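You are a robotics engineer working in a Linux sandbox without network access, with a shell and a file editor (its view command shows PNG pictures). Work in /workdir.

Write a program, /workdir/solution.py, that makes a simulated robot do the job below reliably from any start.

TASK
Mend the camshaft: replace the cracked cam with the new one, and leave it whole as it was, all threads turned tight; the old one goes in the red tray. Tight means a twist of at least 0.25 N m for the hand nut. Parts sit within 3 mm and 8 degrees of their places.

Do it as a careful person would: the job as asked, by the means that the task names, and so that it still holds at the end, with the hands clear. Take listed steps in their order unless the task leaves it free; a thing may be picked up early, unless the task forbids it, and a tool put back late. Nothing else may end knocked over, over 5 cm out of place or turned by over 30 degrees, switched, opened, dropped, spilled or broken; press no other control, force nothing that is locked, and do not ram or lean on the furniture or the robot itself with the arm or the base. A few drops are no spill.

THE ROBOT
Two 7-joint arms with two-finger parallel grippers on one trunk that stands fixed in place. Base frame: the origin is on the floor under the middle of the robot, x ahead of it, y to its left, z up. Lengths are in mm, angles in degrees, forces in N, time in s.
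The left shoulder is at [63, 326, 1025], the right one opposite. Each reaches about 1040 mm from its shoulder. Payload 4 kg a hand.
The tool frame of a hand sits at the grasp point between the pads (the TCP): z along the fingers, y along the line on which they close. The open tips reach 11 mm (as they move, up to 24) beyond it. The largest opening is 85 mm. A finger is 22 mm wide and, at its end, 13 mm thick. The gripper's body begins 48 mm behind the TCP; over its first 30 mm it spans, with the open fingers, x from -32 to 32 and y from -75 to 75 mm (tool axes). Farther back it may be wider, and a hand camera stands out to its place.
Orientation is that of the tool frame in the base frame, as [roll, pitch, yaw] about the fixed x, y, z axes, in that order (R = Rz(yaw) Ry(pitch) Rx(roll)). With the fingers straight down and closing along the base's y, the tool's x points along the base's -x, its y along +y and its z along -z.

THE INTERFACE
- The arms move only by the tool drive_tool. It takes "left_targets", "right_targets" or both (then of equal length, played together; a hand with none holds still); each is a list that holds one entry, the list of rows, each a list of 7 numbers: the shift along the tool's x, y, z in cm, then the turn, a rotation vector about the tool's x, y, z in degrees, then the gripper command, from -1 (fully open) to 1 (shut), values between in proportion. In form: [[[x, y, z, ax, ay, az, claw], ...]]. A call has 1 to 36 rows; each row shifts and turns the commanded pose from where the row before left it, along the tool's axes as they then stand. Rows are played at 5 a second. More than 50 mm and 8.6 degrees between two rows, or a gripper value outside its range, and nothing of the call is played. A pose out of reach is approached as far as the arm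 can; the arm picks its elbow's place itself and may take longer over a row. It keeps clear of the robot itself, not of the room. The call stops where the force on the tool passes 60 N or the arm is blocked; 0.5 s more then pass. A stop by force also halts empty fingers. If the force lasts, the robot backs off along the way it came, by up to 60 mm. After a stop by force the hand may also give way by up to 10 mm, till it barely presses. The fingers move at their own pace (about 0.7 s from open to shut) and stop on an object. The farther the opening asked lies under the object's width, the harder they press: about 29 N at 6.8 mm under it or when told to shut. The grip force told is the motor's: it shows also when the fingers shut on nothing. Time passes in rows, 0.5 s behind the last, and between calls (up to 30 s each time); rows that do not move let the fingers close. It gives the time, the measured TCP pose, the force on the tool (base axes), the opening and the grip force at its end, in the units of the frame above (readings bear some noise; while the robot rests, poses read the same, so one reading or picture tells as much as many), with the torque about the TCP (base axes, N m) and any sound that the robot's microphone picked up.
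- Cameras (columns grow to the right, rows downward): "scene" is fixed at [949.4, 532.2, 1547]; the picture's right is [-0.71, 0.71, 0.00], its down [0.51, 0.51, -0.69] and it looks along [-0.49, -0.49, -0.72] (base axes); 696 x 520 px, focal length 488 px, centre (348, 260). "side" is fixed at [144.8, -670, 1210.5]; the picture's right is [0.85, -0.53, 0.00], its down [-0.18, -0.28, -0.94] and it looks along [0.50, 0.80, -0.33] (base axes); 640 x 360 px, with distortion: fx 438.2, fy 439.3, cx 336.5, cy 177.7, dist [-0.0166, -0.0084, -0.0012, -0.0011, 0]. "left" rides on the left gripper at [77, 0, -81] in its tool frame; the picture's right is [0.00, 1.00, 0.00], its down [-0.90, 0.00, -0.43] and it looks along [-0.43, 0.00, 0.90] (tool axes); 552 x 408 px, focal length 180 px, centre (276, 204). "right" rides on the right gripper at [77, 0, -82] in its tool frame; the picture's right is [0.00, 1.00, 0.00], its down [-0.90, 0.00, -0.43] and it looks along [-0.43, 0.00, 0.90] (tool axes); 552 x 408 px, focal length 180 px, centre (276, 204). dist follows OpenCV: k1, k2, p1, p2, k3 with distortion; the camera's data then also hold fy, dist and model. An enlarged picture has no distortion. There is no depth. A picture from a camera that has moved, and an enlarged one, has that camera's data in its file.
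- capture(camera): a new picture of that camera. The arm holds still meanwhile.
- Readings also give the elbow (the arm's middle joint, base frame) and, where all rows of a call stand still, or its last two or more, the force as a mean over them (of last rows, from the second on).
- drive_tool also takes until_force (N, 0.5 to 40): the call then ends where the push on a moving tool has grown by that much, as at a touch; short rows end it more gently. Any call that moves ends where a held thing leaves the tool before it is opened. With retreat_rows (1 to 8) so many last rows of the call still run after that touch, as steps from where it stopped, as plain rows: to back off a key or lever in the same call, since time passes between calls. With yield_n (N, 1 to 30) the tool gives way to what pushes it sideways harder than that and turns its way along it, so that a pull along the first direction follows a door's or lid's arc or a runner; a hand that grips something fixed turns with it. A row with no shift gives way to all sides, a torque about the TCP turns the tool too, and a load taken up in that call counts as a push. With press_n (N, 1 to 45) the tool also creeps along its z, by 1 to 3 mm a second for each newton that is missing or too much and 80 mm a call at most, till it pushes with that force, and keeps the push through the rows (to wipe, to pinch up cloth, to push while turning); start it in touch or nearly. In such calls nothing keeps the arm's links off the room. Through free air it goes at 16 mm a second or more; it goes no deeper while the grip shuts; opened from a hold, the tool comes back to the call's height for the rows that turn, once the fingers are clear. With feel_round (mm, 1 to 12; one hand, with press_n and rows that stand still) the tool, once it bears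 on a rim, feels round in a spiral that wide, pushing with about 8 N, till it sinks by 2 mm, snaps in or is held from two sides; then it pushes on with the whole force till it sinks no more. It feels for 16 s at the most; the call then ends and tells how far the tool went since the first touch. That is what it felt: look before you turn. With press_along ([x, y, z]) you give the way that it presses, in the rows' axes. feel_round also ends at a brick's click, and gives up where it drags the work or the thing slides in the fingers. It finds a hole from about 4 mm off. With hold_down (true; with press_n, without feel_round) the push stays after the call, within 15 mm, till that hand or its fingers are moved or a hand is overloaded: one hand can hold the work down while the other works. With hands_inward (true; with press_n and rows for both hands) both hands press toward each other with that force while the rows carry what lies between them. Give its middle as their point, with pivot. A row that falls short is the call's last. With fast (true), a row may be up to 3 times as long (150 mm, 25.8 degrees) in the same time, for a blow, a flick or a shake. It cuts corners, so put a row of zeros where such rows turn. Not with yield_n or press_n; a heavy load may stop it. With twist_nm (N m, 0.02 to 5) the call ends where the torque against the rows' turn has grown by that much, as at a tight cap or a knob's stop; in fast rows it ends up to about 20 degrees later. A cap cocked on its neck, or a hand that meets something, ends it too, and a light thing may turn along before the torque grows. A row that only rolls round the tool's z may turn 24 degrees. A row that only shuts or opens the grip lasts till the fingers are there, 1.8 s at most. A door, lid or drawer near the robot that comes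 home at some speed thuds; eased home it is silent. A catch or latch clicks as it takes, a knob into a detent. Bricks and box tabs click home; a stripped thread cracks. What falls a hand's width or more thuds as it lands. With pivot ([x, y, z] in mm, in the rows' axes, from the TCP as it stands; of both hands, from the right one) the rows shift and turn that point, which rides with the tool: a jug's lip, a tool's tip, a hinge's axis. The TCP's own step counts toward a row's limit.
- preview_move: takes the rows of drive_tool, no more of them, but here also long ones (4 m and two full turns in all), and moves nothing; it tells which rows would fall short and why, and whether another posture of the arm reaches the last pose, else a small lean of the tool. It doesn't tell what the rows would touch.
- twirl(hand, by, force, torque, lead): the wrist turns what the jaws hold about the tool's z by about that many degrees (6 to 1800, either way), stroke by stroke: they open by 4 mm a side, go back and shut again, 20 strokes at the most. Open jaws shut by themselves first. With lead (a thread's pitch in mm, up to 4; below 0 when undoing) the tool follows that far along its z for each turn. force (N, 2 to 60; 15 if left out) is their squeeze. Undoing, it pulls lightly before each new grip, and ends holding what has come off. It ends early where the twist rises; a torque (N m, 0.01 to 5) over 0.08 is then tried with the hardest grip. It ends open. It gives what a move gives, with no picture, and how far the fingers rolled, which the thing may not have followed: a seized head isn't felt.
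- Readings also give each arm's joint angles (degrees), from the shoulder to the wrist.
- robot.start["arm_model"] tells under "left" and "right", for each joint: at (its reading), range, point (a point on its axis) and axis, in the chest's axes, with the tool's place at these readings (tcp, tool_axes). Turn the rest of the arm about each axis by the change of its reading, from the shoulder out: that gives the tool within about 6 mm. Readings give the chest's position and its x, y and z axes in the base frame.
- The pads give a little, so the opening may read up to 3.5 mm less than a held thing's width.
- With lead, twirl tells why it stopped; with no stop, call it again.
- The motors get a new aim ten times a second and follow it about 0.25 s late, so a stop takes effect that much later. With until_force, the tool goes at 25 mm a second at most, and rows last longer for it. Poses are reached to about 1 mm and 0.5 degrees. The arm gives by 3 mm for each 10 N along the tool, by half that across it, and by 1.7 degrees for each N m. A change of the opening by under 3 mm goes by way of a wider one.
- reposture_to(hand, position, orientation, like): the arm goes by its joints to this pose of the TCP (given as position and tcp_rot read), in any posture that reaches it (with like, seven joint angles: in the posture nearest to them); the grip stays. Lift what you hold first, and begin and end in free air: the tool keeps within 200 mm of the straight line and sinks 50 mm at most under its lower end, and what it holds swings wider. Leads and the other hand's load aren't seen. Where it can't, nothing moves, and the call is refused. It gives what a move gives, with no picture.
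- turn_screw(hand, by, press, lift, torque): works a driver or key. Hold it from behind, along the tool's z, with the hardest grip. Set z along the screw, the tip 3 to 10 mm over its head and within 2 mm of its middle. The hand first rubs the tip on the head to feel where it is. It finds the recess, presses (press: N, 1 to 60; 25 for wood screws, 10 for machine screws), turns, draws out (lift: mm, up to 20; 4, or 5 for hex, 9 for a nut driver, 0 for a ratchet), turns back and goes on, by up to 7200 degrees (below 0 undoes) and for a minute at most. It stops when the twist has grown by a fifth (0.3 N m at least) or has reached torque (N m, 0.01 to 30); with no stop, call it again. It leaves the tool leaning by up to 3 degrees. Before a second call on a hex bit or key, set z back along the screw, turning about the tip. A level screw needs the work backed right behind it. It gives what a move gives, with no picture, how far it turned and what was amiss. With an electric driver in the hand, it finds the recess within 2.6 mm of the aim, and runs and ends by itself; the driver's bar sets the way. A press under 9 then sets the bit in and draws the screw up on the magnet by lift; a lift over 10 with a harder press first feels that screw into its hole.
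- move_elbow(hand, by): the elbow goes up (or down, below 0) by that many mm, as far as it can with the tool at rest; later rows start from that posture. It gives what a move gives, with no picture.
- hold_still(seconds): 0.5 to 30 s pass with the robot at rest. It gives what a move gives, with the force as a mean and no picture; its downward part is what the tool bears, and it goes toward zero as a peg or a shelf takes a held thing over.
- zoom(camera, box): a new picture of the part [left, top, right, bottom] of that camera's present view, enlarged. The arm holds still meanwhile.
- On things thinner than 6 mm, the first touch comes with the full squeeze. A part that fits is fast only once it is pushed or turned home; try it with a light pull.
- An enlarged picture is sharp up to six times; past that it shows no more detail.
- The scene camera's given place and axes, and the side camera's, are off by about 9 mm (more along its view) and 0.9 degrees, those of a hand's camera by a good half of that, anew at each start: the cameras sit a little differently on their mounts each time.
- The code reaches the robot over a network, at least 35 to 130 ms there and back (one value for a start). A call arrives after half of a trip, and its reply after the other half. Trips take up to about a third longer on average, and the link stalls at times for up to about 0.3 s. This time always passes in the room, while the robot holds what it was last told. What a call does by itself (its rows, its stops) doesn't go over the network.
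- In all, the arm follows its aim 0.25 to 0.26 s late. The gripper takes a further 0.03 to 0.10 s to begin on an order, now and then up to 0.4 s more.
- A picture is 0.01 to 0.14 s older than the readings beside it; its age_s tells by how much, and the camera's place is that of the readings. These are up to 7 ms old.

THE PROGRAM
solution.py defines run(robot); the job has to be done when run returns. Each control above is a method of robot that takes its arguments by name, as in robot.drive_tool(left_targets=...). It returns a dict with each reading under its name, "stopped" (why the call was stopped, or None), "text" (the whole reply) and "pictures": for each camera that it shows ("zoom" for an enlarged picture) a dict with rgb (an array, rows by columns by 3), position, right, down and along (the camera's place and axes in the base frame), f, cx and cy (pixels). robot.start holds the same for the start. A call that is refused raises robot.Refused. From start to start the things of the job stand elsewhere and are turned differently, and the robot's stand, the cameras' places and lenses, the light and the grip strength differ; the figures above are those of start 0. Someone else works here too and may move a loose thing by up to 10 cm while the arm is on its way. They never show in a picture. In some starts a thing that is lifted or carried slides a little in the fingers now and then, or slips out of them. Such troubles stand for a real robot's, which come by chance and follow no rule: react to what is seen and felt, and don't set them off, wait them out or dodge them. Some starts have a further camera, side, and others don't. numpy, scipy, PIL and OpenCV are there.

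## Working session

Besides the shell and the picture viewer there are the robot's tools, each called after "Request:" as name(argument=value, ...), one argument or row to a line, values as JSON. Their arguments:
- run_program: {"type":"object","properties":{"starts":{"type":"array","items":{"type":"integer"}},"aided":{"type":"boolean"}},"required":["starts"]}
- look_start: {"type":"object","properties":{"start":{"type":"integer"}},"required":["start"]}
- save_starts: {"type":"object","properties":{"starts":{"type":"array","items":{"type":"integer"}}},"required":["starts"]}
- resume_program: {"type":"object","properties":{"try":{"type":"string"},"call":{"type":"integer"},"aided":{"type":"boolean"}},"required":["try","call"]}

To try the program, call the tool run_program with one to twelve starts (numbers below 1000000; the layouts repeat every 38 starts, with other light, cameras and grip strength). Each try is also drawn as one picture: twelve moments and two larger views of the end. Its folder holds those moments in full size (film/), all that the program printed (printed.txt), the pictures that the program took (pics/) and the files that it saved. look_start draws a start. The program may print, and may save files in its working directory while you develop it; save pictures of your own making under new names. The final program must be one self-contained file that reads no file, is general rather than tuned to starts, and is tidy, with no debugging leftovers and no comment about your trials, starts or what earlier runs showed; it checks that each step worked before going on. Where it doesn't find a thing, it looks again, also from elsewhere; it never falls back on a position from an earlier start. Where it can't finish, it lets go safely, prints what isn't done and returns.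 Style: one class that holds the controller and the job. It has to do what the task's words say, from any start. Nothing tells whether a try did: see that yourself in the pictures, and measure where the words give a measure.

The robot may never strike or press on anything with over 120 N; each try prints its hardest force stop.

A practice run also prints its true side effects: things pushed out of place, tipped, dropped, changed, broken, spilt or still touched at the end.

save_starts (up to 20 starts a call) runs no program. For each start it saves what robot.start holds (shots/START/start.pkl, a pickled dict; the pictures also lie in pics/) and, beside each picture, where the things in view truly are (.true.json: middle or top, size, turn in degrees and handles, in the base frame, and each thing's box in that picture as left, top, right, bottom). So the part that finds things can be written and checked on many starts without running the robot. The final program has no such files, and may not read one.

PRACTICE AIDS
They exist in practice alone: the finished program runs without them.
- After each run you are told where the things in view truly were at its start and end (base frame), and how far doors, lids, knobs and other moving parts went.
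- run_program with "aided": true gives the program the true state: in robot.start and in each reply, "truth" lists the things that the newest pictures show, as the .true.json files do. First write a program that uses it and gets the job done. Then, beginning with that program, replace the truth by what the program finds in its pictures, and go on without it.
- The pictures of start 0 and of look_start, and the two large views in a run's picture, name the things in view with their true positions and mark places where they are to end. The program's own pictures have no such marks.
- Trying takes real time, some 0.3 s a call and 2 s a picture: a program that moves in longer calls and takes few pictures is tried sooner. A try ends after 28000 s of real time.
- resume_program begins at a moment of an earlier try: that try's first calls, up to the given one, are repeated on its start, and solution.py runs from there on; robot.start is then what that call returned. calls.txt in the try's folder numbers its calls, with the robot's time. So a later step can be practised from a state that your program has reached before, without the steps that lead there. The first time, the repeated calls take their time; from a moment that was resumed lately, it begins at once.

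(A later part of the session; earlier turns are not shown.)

```bash
cd /workdir; for f in runs/035_start160/pics/*_zoom.json; do python3 -c "
import json,sys;d=json.load(open('$f'));print('$(basename $f _zoom.json)',[round(v) for v in d['position']],round(d['f']),end='; ')"; done | fold -w 230 | head -14; echo; awk '{printf "%s:%s:%s ", $1,$2,substr($4,1,4)}' runs/035_start160/calls.txt | fold -w 220 | sed -n 7,13p
```

```text
009 [563, 4, 1100] 551; 012 [542, 50, 1092] 684; 018 [514, 6, 1092] 694; 021 [510, -47, 1088] 689; 029 [567, -10, 1086] 684; 032 [517, -11, 1079] 679; 038 [547, -54, 1079] 679; 041 [594, -78, 1075] 675; 049 [479, 2, 1165] 324; 050
 [479, 2, 1165] 320; 051 [479, 2, 1165] 1078; 079 [458, 183, 877] 452; 084 [458, 184, 891] 495; 096 [695, -141, 902] 470; 101 [697, -144, 910] 498; 111 [579, 231, 900] 458; 116 [580, 230, 907] 486; 132 [738, 79, 944] 542; 137 [738
, 79, 953] 568; 164 [478, 86, 1164] 323; 165 [478, 86, 1164] 319; 166 [478, 86, 1164] 1078; 168 [478, 86, 1164] 1078; 169 [478, 86, 1164] 1078; 170 [478, 86, 1164] 1078; 171 [478, 86, 1164] 1078; 172 [478, 86, 1164] 1078; 173 [478
, 86, 1164] 1078; 174 [478, 86, 1164] 1078; 175 [478, 86, 1164] 1078; 177 [478, 86, 1164] 1078; 181 [477, 27, 1164] 322; 182 [477, 27, 1164] 319; 183 [477, 27, 1164] 1078; 185 [477, 27, 1164] 1078; 186 [477, 27, 1164] 1078; 187 [4
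77, 27, 1164] 1078; 188 [477, 27, 1164] 1078; 189 [477, 27, 1164] 1078; 190 [477, 27, 1164] 1078; 191 [477, 27, 1164] 1078; 192 [477, 27, 1164] 1078; 193 [477, 27, 1164] 1078; 198 [477, 264, 1164] 323; 199 [477, 264, 1164] 320; 20
0 [477, 264, 1164] 1078; 201 [477, 264, 1164] 1078; 203 [477, 264, 1164] 1078; 204 [477, 264, 1164] 1078; 205 [477, 264, 1164] 1078; 206 [477, 264, 1164] 1078; 207 [477, 264, 1164] 1078; 208 [477, 264, 1164] 1078; 209 [477, 264, 1
164] 1078; 210 [477, 264, 1164] 1078; 217 [474, -258, 1164] 330; 218 [474, -258, 1164] 327; 219 [474, -258, 1164] 1078; 220 [474, -258, 1164] 1078; 221 [474, -258, 1164] 1078; 222 [474, -258, 1164] 1078; 224 [474, -258, 1164] 1078
; 225 [474, -258, 1164] 1078; 226 [474, -258, 1164] 1078; 227 [474, -258, 1164] 1078; 228 [474, -258, 1164] 1078; 229 [474, -258, 1164] 1078; 233 [445, -199, 1170] 410; 234 [445, -199, 1170] 405; 235 [445, -199, 1170] 1078; 237 [4
45, -199, 1170] 1078; 238 [445, -199, 1170] 1078; 239 [445, -199, 1170] 1078; 240 [445, -199, 1170] 1078; 241 [445, -199, 1170] 1078; 242 [445, -199, 1170] 1078; 243 [445, -199, 1170] 1078; 244 [445, -199, 1170] 1078; 245 [445, -1
99, 1170] 1078; 252 [446, 202, 1173] 402; 253 [446, 202, 1173] 398; 254 [446, 202, 1173] 1078; 255 [446, 202, 1173] 945; 256 [446, 202, 1173] 1078; 257 [446, 202, 1173] 1078; 258 [446, 202, 1173] 1078; 259 [446, 202, 1173] 1078; 2
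60 [446, 202, 1173] 1078; 262 [446, 202, 1173] 1078; 263 [446, 202, 1173] 1078; 264 [446, 202, 1173] 1078; 268 [477, 3, 1166] 324; 269 [477, 3, 1166] 320; 270 [477, 3, 1166] 1078; 271 [477, 3, 1166] 1078; 273 [477, 3, 1166] 1078; 
274 [477, 3, 1166] 1078; 275 [477, 3, 1166] 1078; 276 [477, 3, 1166] 1078; 277 [477, 3, 1166] 1078; 278 [477, 3, 1166] 1078; 279 [477, 3, 1166] 1078; 280 [477, 3, 1166] 1078; 284 [477, 29, 1165] 324; 285 [477, 29, 1165] 320; 286 [
477, 29, 1165] 1078; 288 [477, 29, 1165] 1078; 289 [477, 29, 1165] 1078; 290 [477, 29, 1165] 1078; 291 [477, 29, 1165] 1078; 292 [477, 29, 1165] 1078; 293 [477, 29, 1165] 1078; 294 [477, 29, 1165] 1078; 295 [477, 29, 1165] 1078; 2
96 [477, 29, 1165] 1078; 300 [479, 262, 1163] 321; 301 [479, 262, 1163] 319; 302 [479, 262, 1163] 1078; 304 [479, 262, 1163] 1078; 305 [479, 262, 1163] 1078; 306 [479, 262, 1163] 1078; 307 [479, 262, 1163] 1078; 308 [479, 262, 116

 99:458.8:prev 100:463.0:driv 101:466.1:repo 102:466.2:prev 103:468.0:driv 104:470.7:driv 105:476.3:driv 106:477.9:driv 107:478.9:hold 108:486.4:driv 109:489.4:driv 110:489.5:zoom 111:491.6:driv 112:494.6:driv 113:496.0:
driv 114:498.6:driv 115:498.7:zoom 116:505.8:prev 117:508.0:driv 118:508.1:prev 119:512.7:driv 120:519.5:repo 121:519.6:prev 122:521.0:driv 123:523.7:driv 124:531.5:driv 125:532.5:driv 126:534.0:driv 127:535.1:hold 128:5
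42.9:driv 129:543.9:driv 130:546.2:driv 131:548.0:driv 132:548.4:prev 133:550.2:driv 134:550.3:prev 135:554.3:driv 136:558.3:repo 137:558.4:prev 138:560.4:driv 139:561.8:driv 140:561.9:zoom 141:562.0:zoom 142:592.0:zoom 
143:596.1:zoom 144:600.1:zoom 145:604.6:zoom 146:608.5:zoom 147:612.5:zoom 148:616.9:zoom 149:621.4:zoom 150:624.3:zoom 151:627.0:zoom 152:630.5:prev 153:632.3:driv 154:633.5:driv 155:633.6:zoom 156:633.7:zoom 157:663.8:
zoom 158:668.0:zoom 159:672.2:zoom 160:675.9:zoom 161:678.9:zoom 162:682.2:zoom 163:686.3:zoom 164:690.2:zoom 165:694.7:zoom 166:698.5:zoom 167:702.4:prev 168:705.5:driv 169:706.6:driv 170:706.7:zoom 171:706.8:zoom 172:7
36.9:zoom 173:741.0:zoom 174:744.9:zoom 175:749.0:zoom 176:753.6:zoom 177:757.5:zoom 178:761.7:zoom 179:765.6:zoom 180:769.2:zoom 181:773.0:zoom 182:776.3:prev 183:779.1:driv 184:779.3:prev 185:782.1:driv 186:783.3:driv 
187:783.4:zoom 188:783.5:zoom 189:811.8:zoom 190:816.3:zoom 191:820.6:zoom 192:824.1:zoom 193:827.6:zoom 194:831.2:zoom 195:835.4:zoom 196:839.2:zoom 197:842.6:zoom 198:846.8:zoom 199:850.7:prev 200:852.8:driv 201:854.0:Exception ignored on flushing sys.stdout:
BrokenPipeError: [Errno 32] Broken pipe
Exception ignored on flushing sys.stdout:
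BrokenPipeError: [Errno 32] Broken pipe
Exception ignored on flushing sys.stdout:
BrokenPipeError: [Errno 32] Broken pipe
Exception ignored on flushing sys.stdout:
BrokenPipeError: [Errno 32] Broken pipe
Exception ignored on flushing sys.stdout:
BrokenPipeError: [Errno 32] Broken pipe
Exception ignored on flushing sys.stdout:
BrokenPipeError: [Errno 32] Broken pipe
Exception ignored on flushing sys.stdout:
BrokenPipeError: [Errno 32] Broken pipe
```

View /workdir/runs/035_start160/film.png

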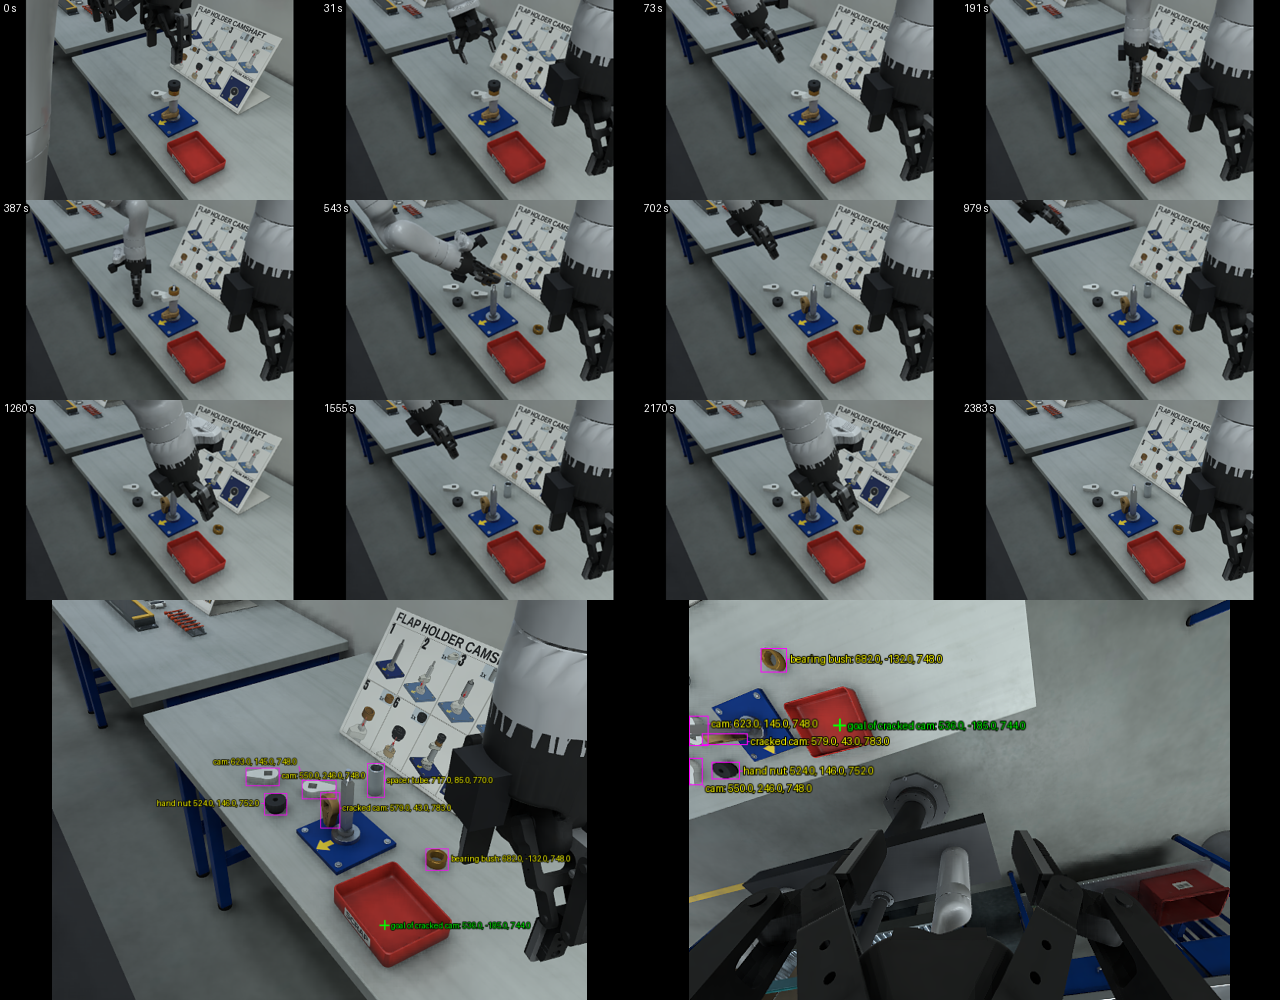

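```bash
cd /workdir && cmp solution.py dev/final_034.py && echo same && wc -l solution.py && python3 -c "import ast;t=ast.parse(open('solution.py').read());print([ (type(n).__name__,getattr(n,'name','')) for n in t.body if isinstance(n,(ast.ClassDef,ast.FunctionDef))])" && grep -nE "open\(|truth|pickle|np\.load|imread|imwrite|\.save\(" solution.py; ls; ls src dev | head -80
```

```text
same
1566 solution.py
[('FunctionDef', 'turn'), ('FunctionDef', 'rotvec'), ('FunctionDef', 'from_rotvec'), ('FunctionDef', 'wrap'), ('FunctionDef', 'bearing'), ('FunctionDef', 'heading'), ('FunctionDef', 'attitude'), ('FunctionDef', 'compose'), ('FunctionDef', 'invert'), ('FunctionDef', 'raised'), ('FunctionDef', 'facing'), ('FunctionDef', 'middle_of'), ('FunctionDef', 'upturned'), ('FunctionDef', 'swung'), ('FunctionDef', 'resting'), ('FunctionDef', 'tip_reach'), ('FunctionDef', 'circle'), ('FunctionDef', 'contour'), ('FunctionDef', 'rims'), ('FunctionDef', 'lattice'), ('FunctionDef', 'wrist_hull'), ('ClassDef', 'CamshaftRepair'), ('FunctionDef', 'run')]
build.sh
dev
pics
res.sh
runs
shots
solution.py
src
src_v1
src_v2
src_v3
start0
dev:
am0.py
cal0.npy
dbg.py
e1.py
e2.py
e3.py
e4.py
e5.py
e6.py
e7.py
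e8.py
ed.py
final_025.py
final_032.py
final_034.py
lib0.py
m.png
mont.py
nut.py
nut2.py
o1.txt
o2.txt
resume.py
scn.py
show.py
sol.py
sol_old.py
t1.py
t10.py
t11.py
t12.pkl
t12.py
t13.py
t14.py
t15.py
t16.py
t17.py
t18.out
t18.py
t19.py
t19b.py
t2.py
t20.out
t20.py
t21.py
t22.py
t23.py
t24.py
t25.py
t26.py
t27.out
t27.py
t28.py
t3.py
t4.py
t5.py
t6.py
t7.py
t8.py
t9.py
tile.py
tq.py

src:
a2_init.py
a_head.py
b2_table.py
b_vision.py
c_survey.py
d_plan.py
e_job.py
```

```bash
cd /workdir && sed -n 1,420p solution.py
```

```text
"""Mend the upright camshaft: swap the cracked cam for the new one and rebuild the stack.

Lengths are in mm and angles in degrees. A pose is a pair (position, rotation matrix).
A part's frame lies at the middle of its lower face, z along its bore, x toward a cam's nose.
"""
import functools
import itertools

import cv2
import numpy as np
from scipy import ndimage
from scipy.optimize import least_squares
from scipy.spatial.transform import Rotation

UP = np.array([0.0, 0.0, 1.0])
HANDS = ('left', 'right')
MIRROR, OTHER = {'left': -1, 'right': 1}, {'left': 'right', 'right': 'left'}
WRIST = 310.0  # from the TCP back to the middle of the wrist
JOINT_MARGINS = np.array([[8, 8, 8, 16, 8, 6, 10], [-8, -8, -8, -5, -8, -6, -10]])

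# The fixture, with heights above the table.
PLATE_HALF, PLATE_TOP = 65.0, 8.0
BOLTS = np.array([[53.0, 53.0, 11.0], [-53.0, 53.0, 11.0], [-53.0, -53.0, 11.0], [53.0, -53.0, 11.0]])
STUD_TOP = 154.0
SHAFT = ((30.0, 25.0), (132.0, 11.5), (STUD_TOP, 6.0))  # top and radius of its collar, square and stud
THREAD, PITCH, TORQUE = 9.0, 1.5, 0.45  # the nut's travel, its pitch, and the twist it is tightened to in N m
TRAY_HALF, TRAY_RIM, TRAY_FLOOR = np.array([75.0, 60.0]), 35.0, 4.0


def turn(axis, angle):
    """Rotation matrix about a unit axis."""
    return cv2.Rodrigues(np.asarray(axis, float) * np.radians(angle))[0]


def rotvec(matrix):
    return Rotation.from_matrix(matrix).as_rotvec(degrees=True)


def from_rotvec(vector):
    return Rotation.from_rotvec(vector, degrees=True).as_matrix()


def wrap(angle, period=360.0):
    return (angle + period / 2) % period - period / 2


def bearing(vector):
    return float(np.degrees(np.arctan2(vector[1], vector[0])))


def heading(angle):
    return np.array([np.cos(np.radians(angle)), np.sin(np.radians(angle)), 0.0])


def attitude(azimuth, tilt):
    """Tool axes with the fingers leaning from straight down toward the azimuth, camera uppermost."""
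    return turn(UP, azimuth) @ turn([0, 1, 0], -tilt) @ np.diag([1.0, -1.0, -1.0])


def compose(a, b):
    return a[0] + a[1] @ b[0], a[1] @ b[1]


def invert(a):
    return -a[1].T @ a[0], a[1].T


def raised(pose, by):
    return pose[0] + by * UP, pose[1]


def facing(rotation):
    """Azimuth of a tool: the level direction square to the line on which its fingers close."""
    return bearing(np.cross(UP, rotation[:, 1]))


def middle_of(part, pose):
    return pose[0] + pose[1] @ [part['lobe'], 0, part['height'] / 2]


def upturned(part, pose):
    return compose(pose, (part['height'] * UP, turn([1, 0, 0], 180)))


def swung(pose, pivot, rotation):
    return pivot + rotation @ (pose[0] - pivot), rotation @ pose[1]


def resting(part, rotation, spot):
    """Pose of a part, so turned, that stands or lies on level ground with its bore's middle over a spot."""
    rise = part['height'] if abs(rotation[2, 2]) > 0.7 else part['width']
    return spot + rise / 2 * UP - part['height'] / 2 * rotation[:, 2], rotation


def tip_reach(opening):
    """How far the finger tips stand beyond the TCP."""
    return 24.0 - 13.0 * (opening / 85.0) ** 2


def circle(radius, start=0.0, stop=360.0):
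    angles = np.radians(np.linspace(start, stop, 73))
    return radius * np.column_stack([np.cos(angles), np.sin(angles)])


def contour(corners, spacing):
    """Evenly spaced points and tangents along an anticlockwise closed polygon."""
    corners = np.vstack([corners, corners[:1]])
    run = np.r_[0, np.cumsum(np.linalg.norm(np.diff(corners, axis=0), axis=1))]
    along = np.arange(spacing / 2, run[-1], spacing)
    points, ahead = (np.column_stack([np.interp(s, run, corners[:, 0]), np.interp(s, run, corners[:, 1]), 0 * s])
                     for s in (along, along + 0.01))
    return points, (ahead - points) / np.linalg.norm(ahead - points, axis=1, keepdims=True)


def rims(part, pose):
    """Points round the lower and the upper edge of a part."""
    return np.vstack([contour(part['outline'], 8.0)[0] + z * UP for z in (0, part['height'])]) @ pose[1].T + pose[0]


def lattice(box):
    """Points that fill a box, given by its limits in x, y and z."""
    sides = (np.linspace(a, b, int(abs(b - a) / 16) + 2) for a, b in zip(box[::2], box[1::2]))
    return np.stack(np.meshgrid(*sides), -1).reshape(-1, 3)


def wrist_hull():
    """Points over the flange and the ball of the wrist, in the tool frame."""
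    points = lattice((-95, 95, -95, 95, -WRIST - 95, -155))
    ball = np.linalg.norm(points + WRIST * UP, axis=1)
    flange = (np.linalg.norm(points[:, :2], axis=1) < 55) & (points[:, 2] > -230)
    return points[flange | ((ball > 80) & (ball < 96))]


WRIST_HULL = wrist_hull()
CAM_OUTLINE = np.vstack([circle(20.9, 50, 310), [[42.8, -8.6], [44.6, -7.4], [45.3, -5.5],
                                                 [45.3, 5.5], [44.6, 7.4], [42.8, 8.6]]])
CAM_BORE = 8.5 * np.array([[1.0, 1.0], [-1.0, 1.0], [-1.0, -1.0], [1.0, -1.0]])

# width: between the pads; grip: height of the finger tips above the part's foot; lobe: how far its middle lies
# off the bore; skirt: height at which its flank begins; face: size of its top face, as a share of the outline;
# side: how it is turned when it lies on its side.
PLAIN = dict(height=16.0, grip=3.0, lobe=0.0, skirt=0.0, face=1.0, keyed=False, side=turn([0, 1, 0], 90))
CAM = dict(PLAIN, outline=CAM_OUTLINE, bore=CAM_BORE, width=42.0, lobe=12.2, keyed=True,
           side=turn([0, 1, 0], 17) @ turn([1, 0, 0], 90))
SPACER = dict(PLAIN, outline=circle(14.9), bore=circle(12.2), width=30.0, height=60.0, grip=43.0)
BUSH = dict(PLAIN, outline=circle(17.9), bore=circle(12.2), width=36.0)
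NUT = dict(PLAIN, outline=circle(20.7), bore=circle(5.25), width=42.0, height=24.0, grip=8.0, skirt=8.4, face=0.98)
NUT_HUB = 15.7  # radius of the nut below its skirt

# Styles of grasp with their costs: the fingers' lean from the vertical, and how much higher than usual they hold.
STYLES = {(30, 0.0): 0.0, (15, 0.0): 0.6, (0, 0.0): 1.0, (0, 7.0): 4.0, (55, 0.0): 1.5, (62, 0.0): 2.0}
WIDE, NARROW = 20.0, 12.0  # how much wider than a part the fingers open: as a rule, and in a tight place


class CamshaftRepair:
    """Controller and job."""

    def __init__(self, robot):
        self.robot = robot
        self.now = dict(robot.start)
        self.arms = robot.start['arm_model']
        self.chest = (np.array(robot.start['chest position']), np.array(robot.start['chest axes']).T)
        self.shoulder = {h: self.chest[0] + self.chest[1] @ self.arms[h]['point'][1] for h in HANDS}
        self.base, self.nose = None, None
        self.mount, self.fixture, self.tone = {}, {}, {}
        self.aim = {h: self.pose(h) for h in HANDS}
        self.claw = {h: -1.0 for h in HANDS}
        self.hand = None
        self.held, self.hold, self.span, self.gape = None, None, None, None
        self.first = {c: self.view_of(robot.start['pictures'][c], c) for c in ('scene',) + HANDS}
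        self.lens = {h: compose(invert(self.pose(h)), self.first[h]['told']) for h in HANDS}
        self.tray, self.cells, self.room, self.inland = None, None, None, None
        self.tight = True

        # where: 'shaft', 'hand', 'table', 'tray', 'astray' (seen, but lying awkwardly) or None (to be looked for).
        # tried: grasps that have not done it; leads: places where it seemed to lie; shun: a hand's poor places for it.
        def part(name, shape, seat, colour, tilts, where='shaft'):
            return dict(shape, name=name, seat=seat, colour=colour, tilts=tilts, where=where,
                        pose=None, tried=[], leads=[], shun=[])

        self.cracked = part('cracked cam', CAM, 30.0, 'brown', (55, 62))
        self.spare = part('new cam', CAM, 30.0, 'pale', (55, 62), where=None)
        self.spacer = part('spacer tube', SPACER, 46.0, 'pale or dark', (30,))
        self.cam = part('upper cam', CAM, 106.0, 'pale', (0, 15, 30))
        self.bush = part('bearing bush', BUSH, 122.0, 'brown', (0, 15, 30))
        self.nut = part('hand nut', NUT, 138.0, 'dark', (0,))
        self.parts = [self.cracked, self.spare, self.spacer, self.cam, self.bush, self.nut]

    @property
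    def table(self):
        return self.base[2]

    def seat_of(self, part):
        return self.base + part['seat'] * UP, turn(UP, self.nose)

    def place_of(self, part):
        return self.seat_of(part) if part['where'] == 'shaft' else part['pose']

    # ------------------------------------------------------------------ arms

    def call(self, control, **arguments):
        reply = getattr(self.robot, control)(**arguments)
        self.now.update(reply)
        return reply

    def offset(self, hand):
        """What to add to a hand's readings so that both hands have the fixture at the same place."""
        return self.base - self.fixture[hand] if hand in self.fixture else np.zeros(3)

    def pose(self, hand):
        rotation = Rotation.from_euler('xyz', self.now[hand + '_tcp_rot'], degrees=True).as_matrix()
        return self.now[hand + '_position'] + self.offset(hand), rotation

    def outward(self, hand, point):
        """Bearing of a point from the hand's shoulder."""
        return bearing(point - self.shoulder[hand])

    def chain(self, hand, joints):
        """Tool pose, joint axes and joint places at the given joint angles."""
        arm, link, axes, places = self.arms[hand], self.chest, [], []
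        for axis, point, angle in zip(np.array(arm['axis']), np.array(arm['point']), joints - np.array(arm['at'])):
            axes.append(link[1] @ axis)
            places.append(link[0] + link[1] @ point)
            rotation = turn(axis, angle)
            link = compose(link, (point - rotation @ point, rotation))
        return compose(link, (np.array(arm['tcp']), np.array(arm['tool_axes']).T)), np.array(axes), np.array(places)

    def solve(self, hand, goal, joints):
        """Elbow-up joint angles for a pose, well inside the joints' ranges, or None."""
        low, high = np.array(self.arms[hand]['range']).T + JOINT_MARGINS
        joints = np.array(joints, float)
        for _ in range(30):
            (position, rotation), axes, places = self.chain(hand, joints)
            error = np.r_[(goal[0] - position) / 300, np.radians(rotvec(goal[1] @ rotation.T))]
            if np.linalg.norm(error) < 0.004:
                return joints
            jacobian = np.vstack([np.cross(axes, position - places).T / 300, axes.T]) * [1, 1, 0, 1, 1, 1, 1]
            step = np.degrees(jacobian.T @ np.linalg.solve(jacobian @ jacobian.T + 1e-3 * np.eye(6), error))
            joints = np.clip(joints + step * min(1.0, 25 / np.abs(step).max()), low, high)
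        return None

    def posture(self, hand, goal, flipped):
        """Joint angles for a pose with the wrist bent down or, for steep side grasps, flipped up."""
        if np.linalg.norm(goal[0] - WRIST * goal[1][:, 2] - self.shoulder[hand]) > 735:
            return None
        outward = self.outward(hand, goal[0])
        swivel = 0 if flipped else wrap(facing(goal[1]) - outward)
        seed = [outward * MIRROR[hand], 40, 0, 90, 0, -45 if flipped else 55, swivel * MIRROR[hand]]
        joints = self.solve(hand, goal, seed)
        return joints if joints is not None and joints[5] * (-1 if flipped else 1) > 10 else None

    def path(self, hand, start, goal, stride, swing, eased=False):
        """Poses from start to goal, turning about the vertical the way that the last joint has room for."""
        outward = [self.outward(hand, p) for p, _ in (start, goal)]
        swivel = [wrap(facing(r) - out) for (_, r), out in zip((start, goal), outward)]
        yaw = swivel[1] - swivel[0] + wrap(outward[1] - outward[0])
        lean = rotvec(start[1].T @ turn(UP, -yaw) @ goal[1])
        count = max(np.linalg.norm(goal[0] - start[0]) / stride, (abs(yaw) + np.linalg.norm(lean)) / swing, 1.0)
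        shares = np.linspace(0, 1, int(np.ceil(count * (1.5 if eased else 1))) + 1)[1:]
        if eased:
            shares = shares ** 2 * (3 - 2 * shares)
        return [(start[0] + s * (goal[0] - start[0]), turn(UP, s * yaw) @ start[1] @ from_rotvec(s * lean))
                for s in shares]

    def rows(self, hand, poses):
        steps = (compose(invert(a), b) for a, b in zip([self.aim[hand]] + poses, poses))
        return [[*(shift / 10).tolist(), *rotvec(rotation).tolist(), self.claw[hand]] for shift, rotation in steps]

    def in_reach(self, hand, goals):
        """Whether the arm, as it stands, can pass through these poses."""
        poses = [p for a, b in zip([self.aim[hand]] + goals, goals) for p in self.path(hand, a, b, 200, 45)]
        reply = self.robot.preview_move(**{hand + '_targets': [self.rows(hand, poses)[:36]]})
        return 'every row is in reach' in reply['text']

    def move(self, goal, stride=45.0, touch=None, hand=None):
        """Go straight to a pose. Returns True where a touch of the given force ended the move."""
        hand = hand or self.hand
        return self.follow(hand, self.path(hand, self.aim[hand], goal, stride, 8.0, eased=touch is None), touch)

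    def follow(self, hand, poses, touch=None):
        """Drive through the poses and check that the hand arrives. Returns True where a touch ended the move."""
        start, goal = self.aim[hand], poses[-1]
        rows = self.rows(hand, poses) + [[0.0] * 6 + [self.claw[hand]]] * 3
        options = {'until_force': touch} if touch else {}
        for first in range(0, len(rows), 36):
            reply = self.call('drive_tool', **{hand + '_targets': [rows[first:first + 36]]}, **options)
            if reply['stopped'] or 'out of reach' in reply['text']:
                self.aim[hand] = self.pose(hand)
                self.check_hold(str(reply['stopped']))
                if touch and 'as much as was asked' in str(reply['stopped']):
                    way = (goal[0] - start[0]) / max(np.linalg.norm(goal[0] - start[0]), 1e-6)
                    self.aim[hand] = (start[0] + way * (way @ (self.aim[hand][0] - start[0])), goal[1])
                    return True
                raise RuntimeError(reply['stopped'] or f'the {hand} hand fell short of its aim')
        position, rotation = self.pose(hand)
        trust = 0.0 if np.linalg.norm(self.force(hand)) > 1.5 else 0.4
        self.aim[hand] = (goal[0] + trust * (position - goal[0]),
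                          from_rotvec(trust * rotvec(rotation @ goal[1].T)) @ goal[1])
        self.check_hold()
        if np.linalg.norm(position - goal[0]) > 10:
            self.aim[hand] = (position, rotation)
            raise RuntimeError(f'the {hand} arm is held up')
        return False

    def unwind(self, hand):
        """Roll the hand back where its last joint is near the end of its range."""
        wound = self.now[hand + '_joint angles'][6] * MIRROR[hand]
        if abs(wound) > 100:
            position, rotation = self.aim[hand]
            self.follow(hand, [(position, rotation @ turn(UP, angle)) for angle in np.linspace(0, wound, 17)[1:]])

    def force(self, hand):
        return np.array(self.now.get(hand + '_mean force', self.now[hand + '_force']))

    def fingers(self, opening):
        """Ask for an opening; returns the one reached."""
        hand = self.hand
        self.claw[hand] = float(np.clip(1 - 2 * opening / 85, -1, 1))
        return self.call('drive_tool', **{hand + '_targets': [[[0.0] * 6 + [self.claw[hand]]] * 3]})[hand + '_opening']

    def check_hold(self, why=''):
        """Make sure that a held part is still between the fingers."""
        if self.held and (self.now[self.hand + '_opening'] < self.span - 5.5 or 'left the tool' in why):
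            part, self.held = self.held, None
            part.update(where=None, pose=compose(self.pose(self.hand), self.hold))
            self.fingers(self.gape)
            raise RuntimeError(f"the {part['name']} slipped out of the fingers")

    def reposture(self, hand, goal, flipped):
        """Go to a pose by the joints; returns whether the arm could."""
        joints = self.posture(hand, goal, flipped)
        like = {} if joints is None else {'like': joints.tolist()}
        angles = Rotation.from_matrix(goal[1]).as_euler('xyz', degrees=True)
        try:
            self.call('reposture_to', hand=hand, position=(goal[0] - self.offset(hand)).tolist(),
                      orientation=angles.tolist(), **like)
        except self.robot.Refused:
            return False
        self.aim[hand] = self.pose(hand)
        return True

    def rest_pose(self, hand, flipped):
        """High up, and off to the hand's own side of the work."""
        azimuth = self.outward(hand, self.base) + (50 if hand == 'left' else -50)
        position = self.shoulder[hand] + (600 if flipped else 350) * heading(azimuth)
        return np.r_[position[:2], self.table + 380], attitude(azimuth, 60 if flipped else 0)

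    def flipped(self, hand):
        return self.now[hand + '_joint angles'][5] < 0

    def withdraw(self, hand):
        """Take a hand up and away from the work."""
        goal = self.rest_pose(hand, self.flipped(hand))
        if np.linalg.norm(self.aim[hand][0] - goal[0]) < 30:
            return
        climb = self.table + 230 - self.aim[hand][0][2]
        if climb > 5:
            inward = 0.4 * max(climb - 60, 0) * heading(self.outward(hand, self.aim[hand][0]))
            above = raised(self.aim[hand], climb)
            self.move(above if self.in_reach(hand, [above]) else (above[0] - inward, above[1]), hand=hand)
        for _ in range(3):
            if self.in_reach(hand, [goal]):
                return self.move(goal, hand=hand)
            if self.reposture(hand, goal, self.flipped(hand)):
                return None
            halfway = ((self.aim[hand][0] + goal[0]) / 2, self.aim[hand][1])
            if self.in_reach(hand, [halfway]):
                self.move(halfway, hand=hand)
        raise RuntimeError(f'the {hand} hand cannot withdraw')

    def ready(self, flipped, goals):
        """Whether the working arm is in an easy posture of this kind, from which it reaches the given poses."""
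        joints = self.now[self.hand + '_joint angles']
        easy = self.flipped(self.hand) == flipped and joints[1] > -25 and abs(joints[2]) < 55
        return easy and self.in_reach(self.hand, self.route(goals[0]) + goals[1:])

    def engage(self, hand, flipped, goals):
        """Make this the working hand, in a posture from which it reaches the given poses."""
        self.withdraw(OTHER[hand])
        self.hand = hand
        if self.ready(flipped, goals):
            return True
        self.withdraw(hand)
        front = (goals[0][0] - 80 * heading(self.outward(hand, goals[0][0])))[:2]
        for goal in ((np.r_[front, self.table + 340], goals[0][1]), self.rest_pose(hand, flipped)):
            if self.posture(hand, goal, flipped) is not None and self.reposture(hand, goal, flipped):
                break
        return self.in_reach(hand, self.route(goals[0]) + goals[1:])

    # ------------------------------------------------------------------ keeping clear

    def obstacles(self, but=None):
        """Upright prisms: middle with the height of the top, yaw, half sides, rounding."""
        prisms = [(self.base + PLATE_TOP * UP, self.nose, (PLATE_HALF, PLATE_HALF), 0.0)]
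        prisms += [(self.base + turn(UP, self.nose) @ bolt + UP, 0.0, (0, 0), 7.0) for bolt in BOLTS]
        prisms += [(self.base + top * UP, 0.0, (0, 0), radius) for top, radius in SHAFT]
        if self.tray:
            for k in range(4):
                yaw = bearing(self.tray[1][:, 0]) + 90 * k
                wall = self.tray[0] + (TRAY_HALF[k % 2] + 1) * heading(yaw) + TRAY_RIM * UP
                prisms.append((wall, yaw, (3, TRAY_HALF[1 - k % 2]), 3.0))
        for part in self.parts:
            if part is not but and part['where'] in ('shaft', 'table', 'tray'):
                pose = self.place_of(part)
                prisms.append((middle_of(part, pose) + part['height'] / 2 * UP, bearing(pose[1][:, 0]),
                               (part['lobe'], 0), part['width'] / 2))
            elif part is not but and part['where'] == 'astray':
                points = rims(part, part['pose'])
                middle, sides, yaw = cv2.minAreaRect(points[:, :2].astype(np.float32))
                prisms.append((np.r_[middle, points[:, 2].max()], yaw, np.array(sides) / 2 - 6, 8.0))
        return prisms

    def on_axis(self, position):
        return np.linalg.norm((position - self.base)[:2]) < 10

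    def in_tray(self, points):
        if self.tray is None:
            return False
        return (np.abs((points - self.tray[0]) @ self.tray[1])[..., :2] < TRAY_HALF - 8).all(-1)
```

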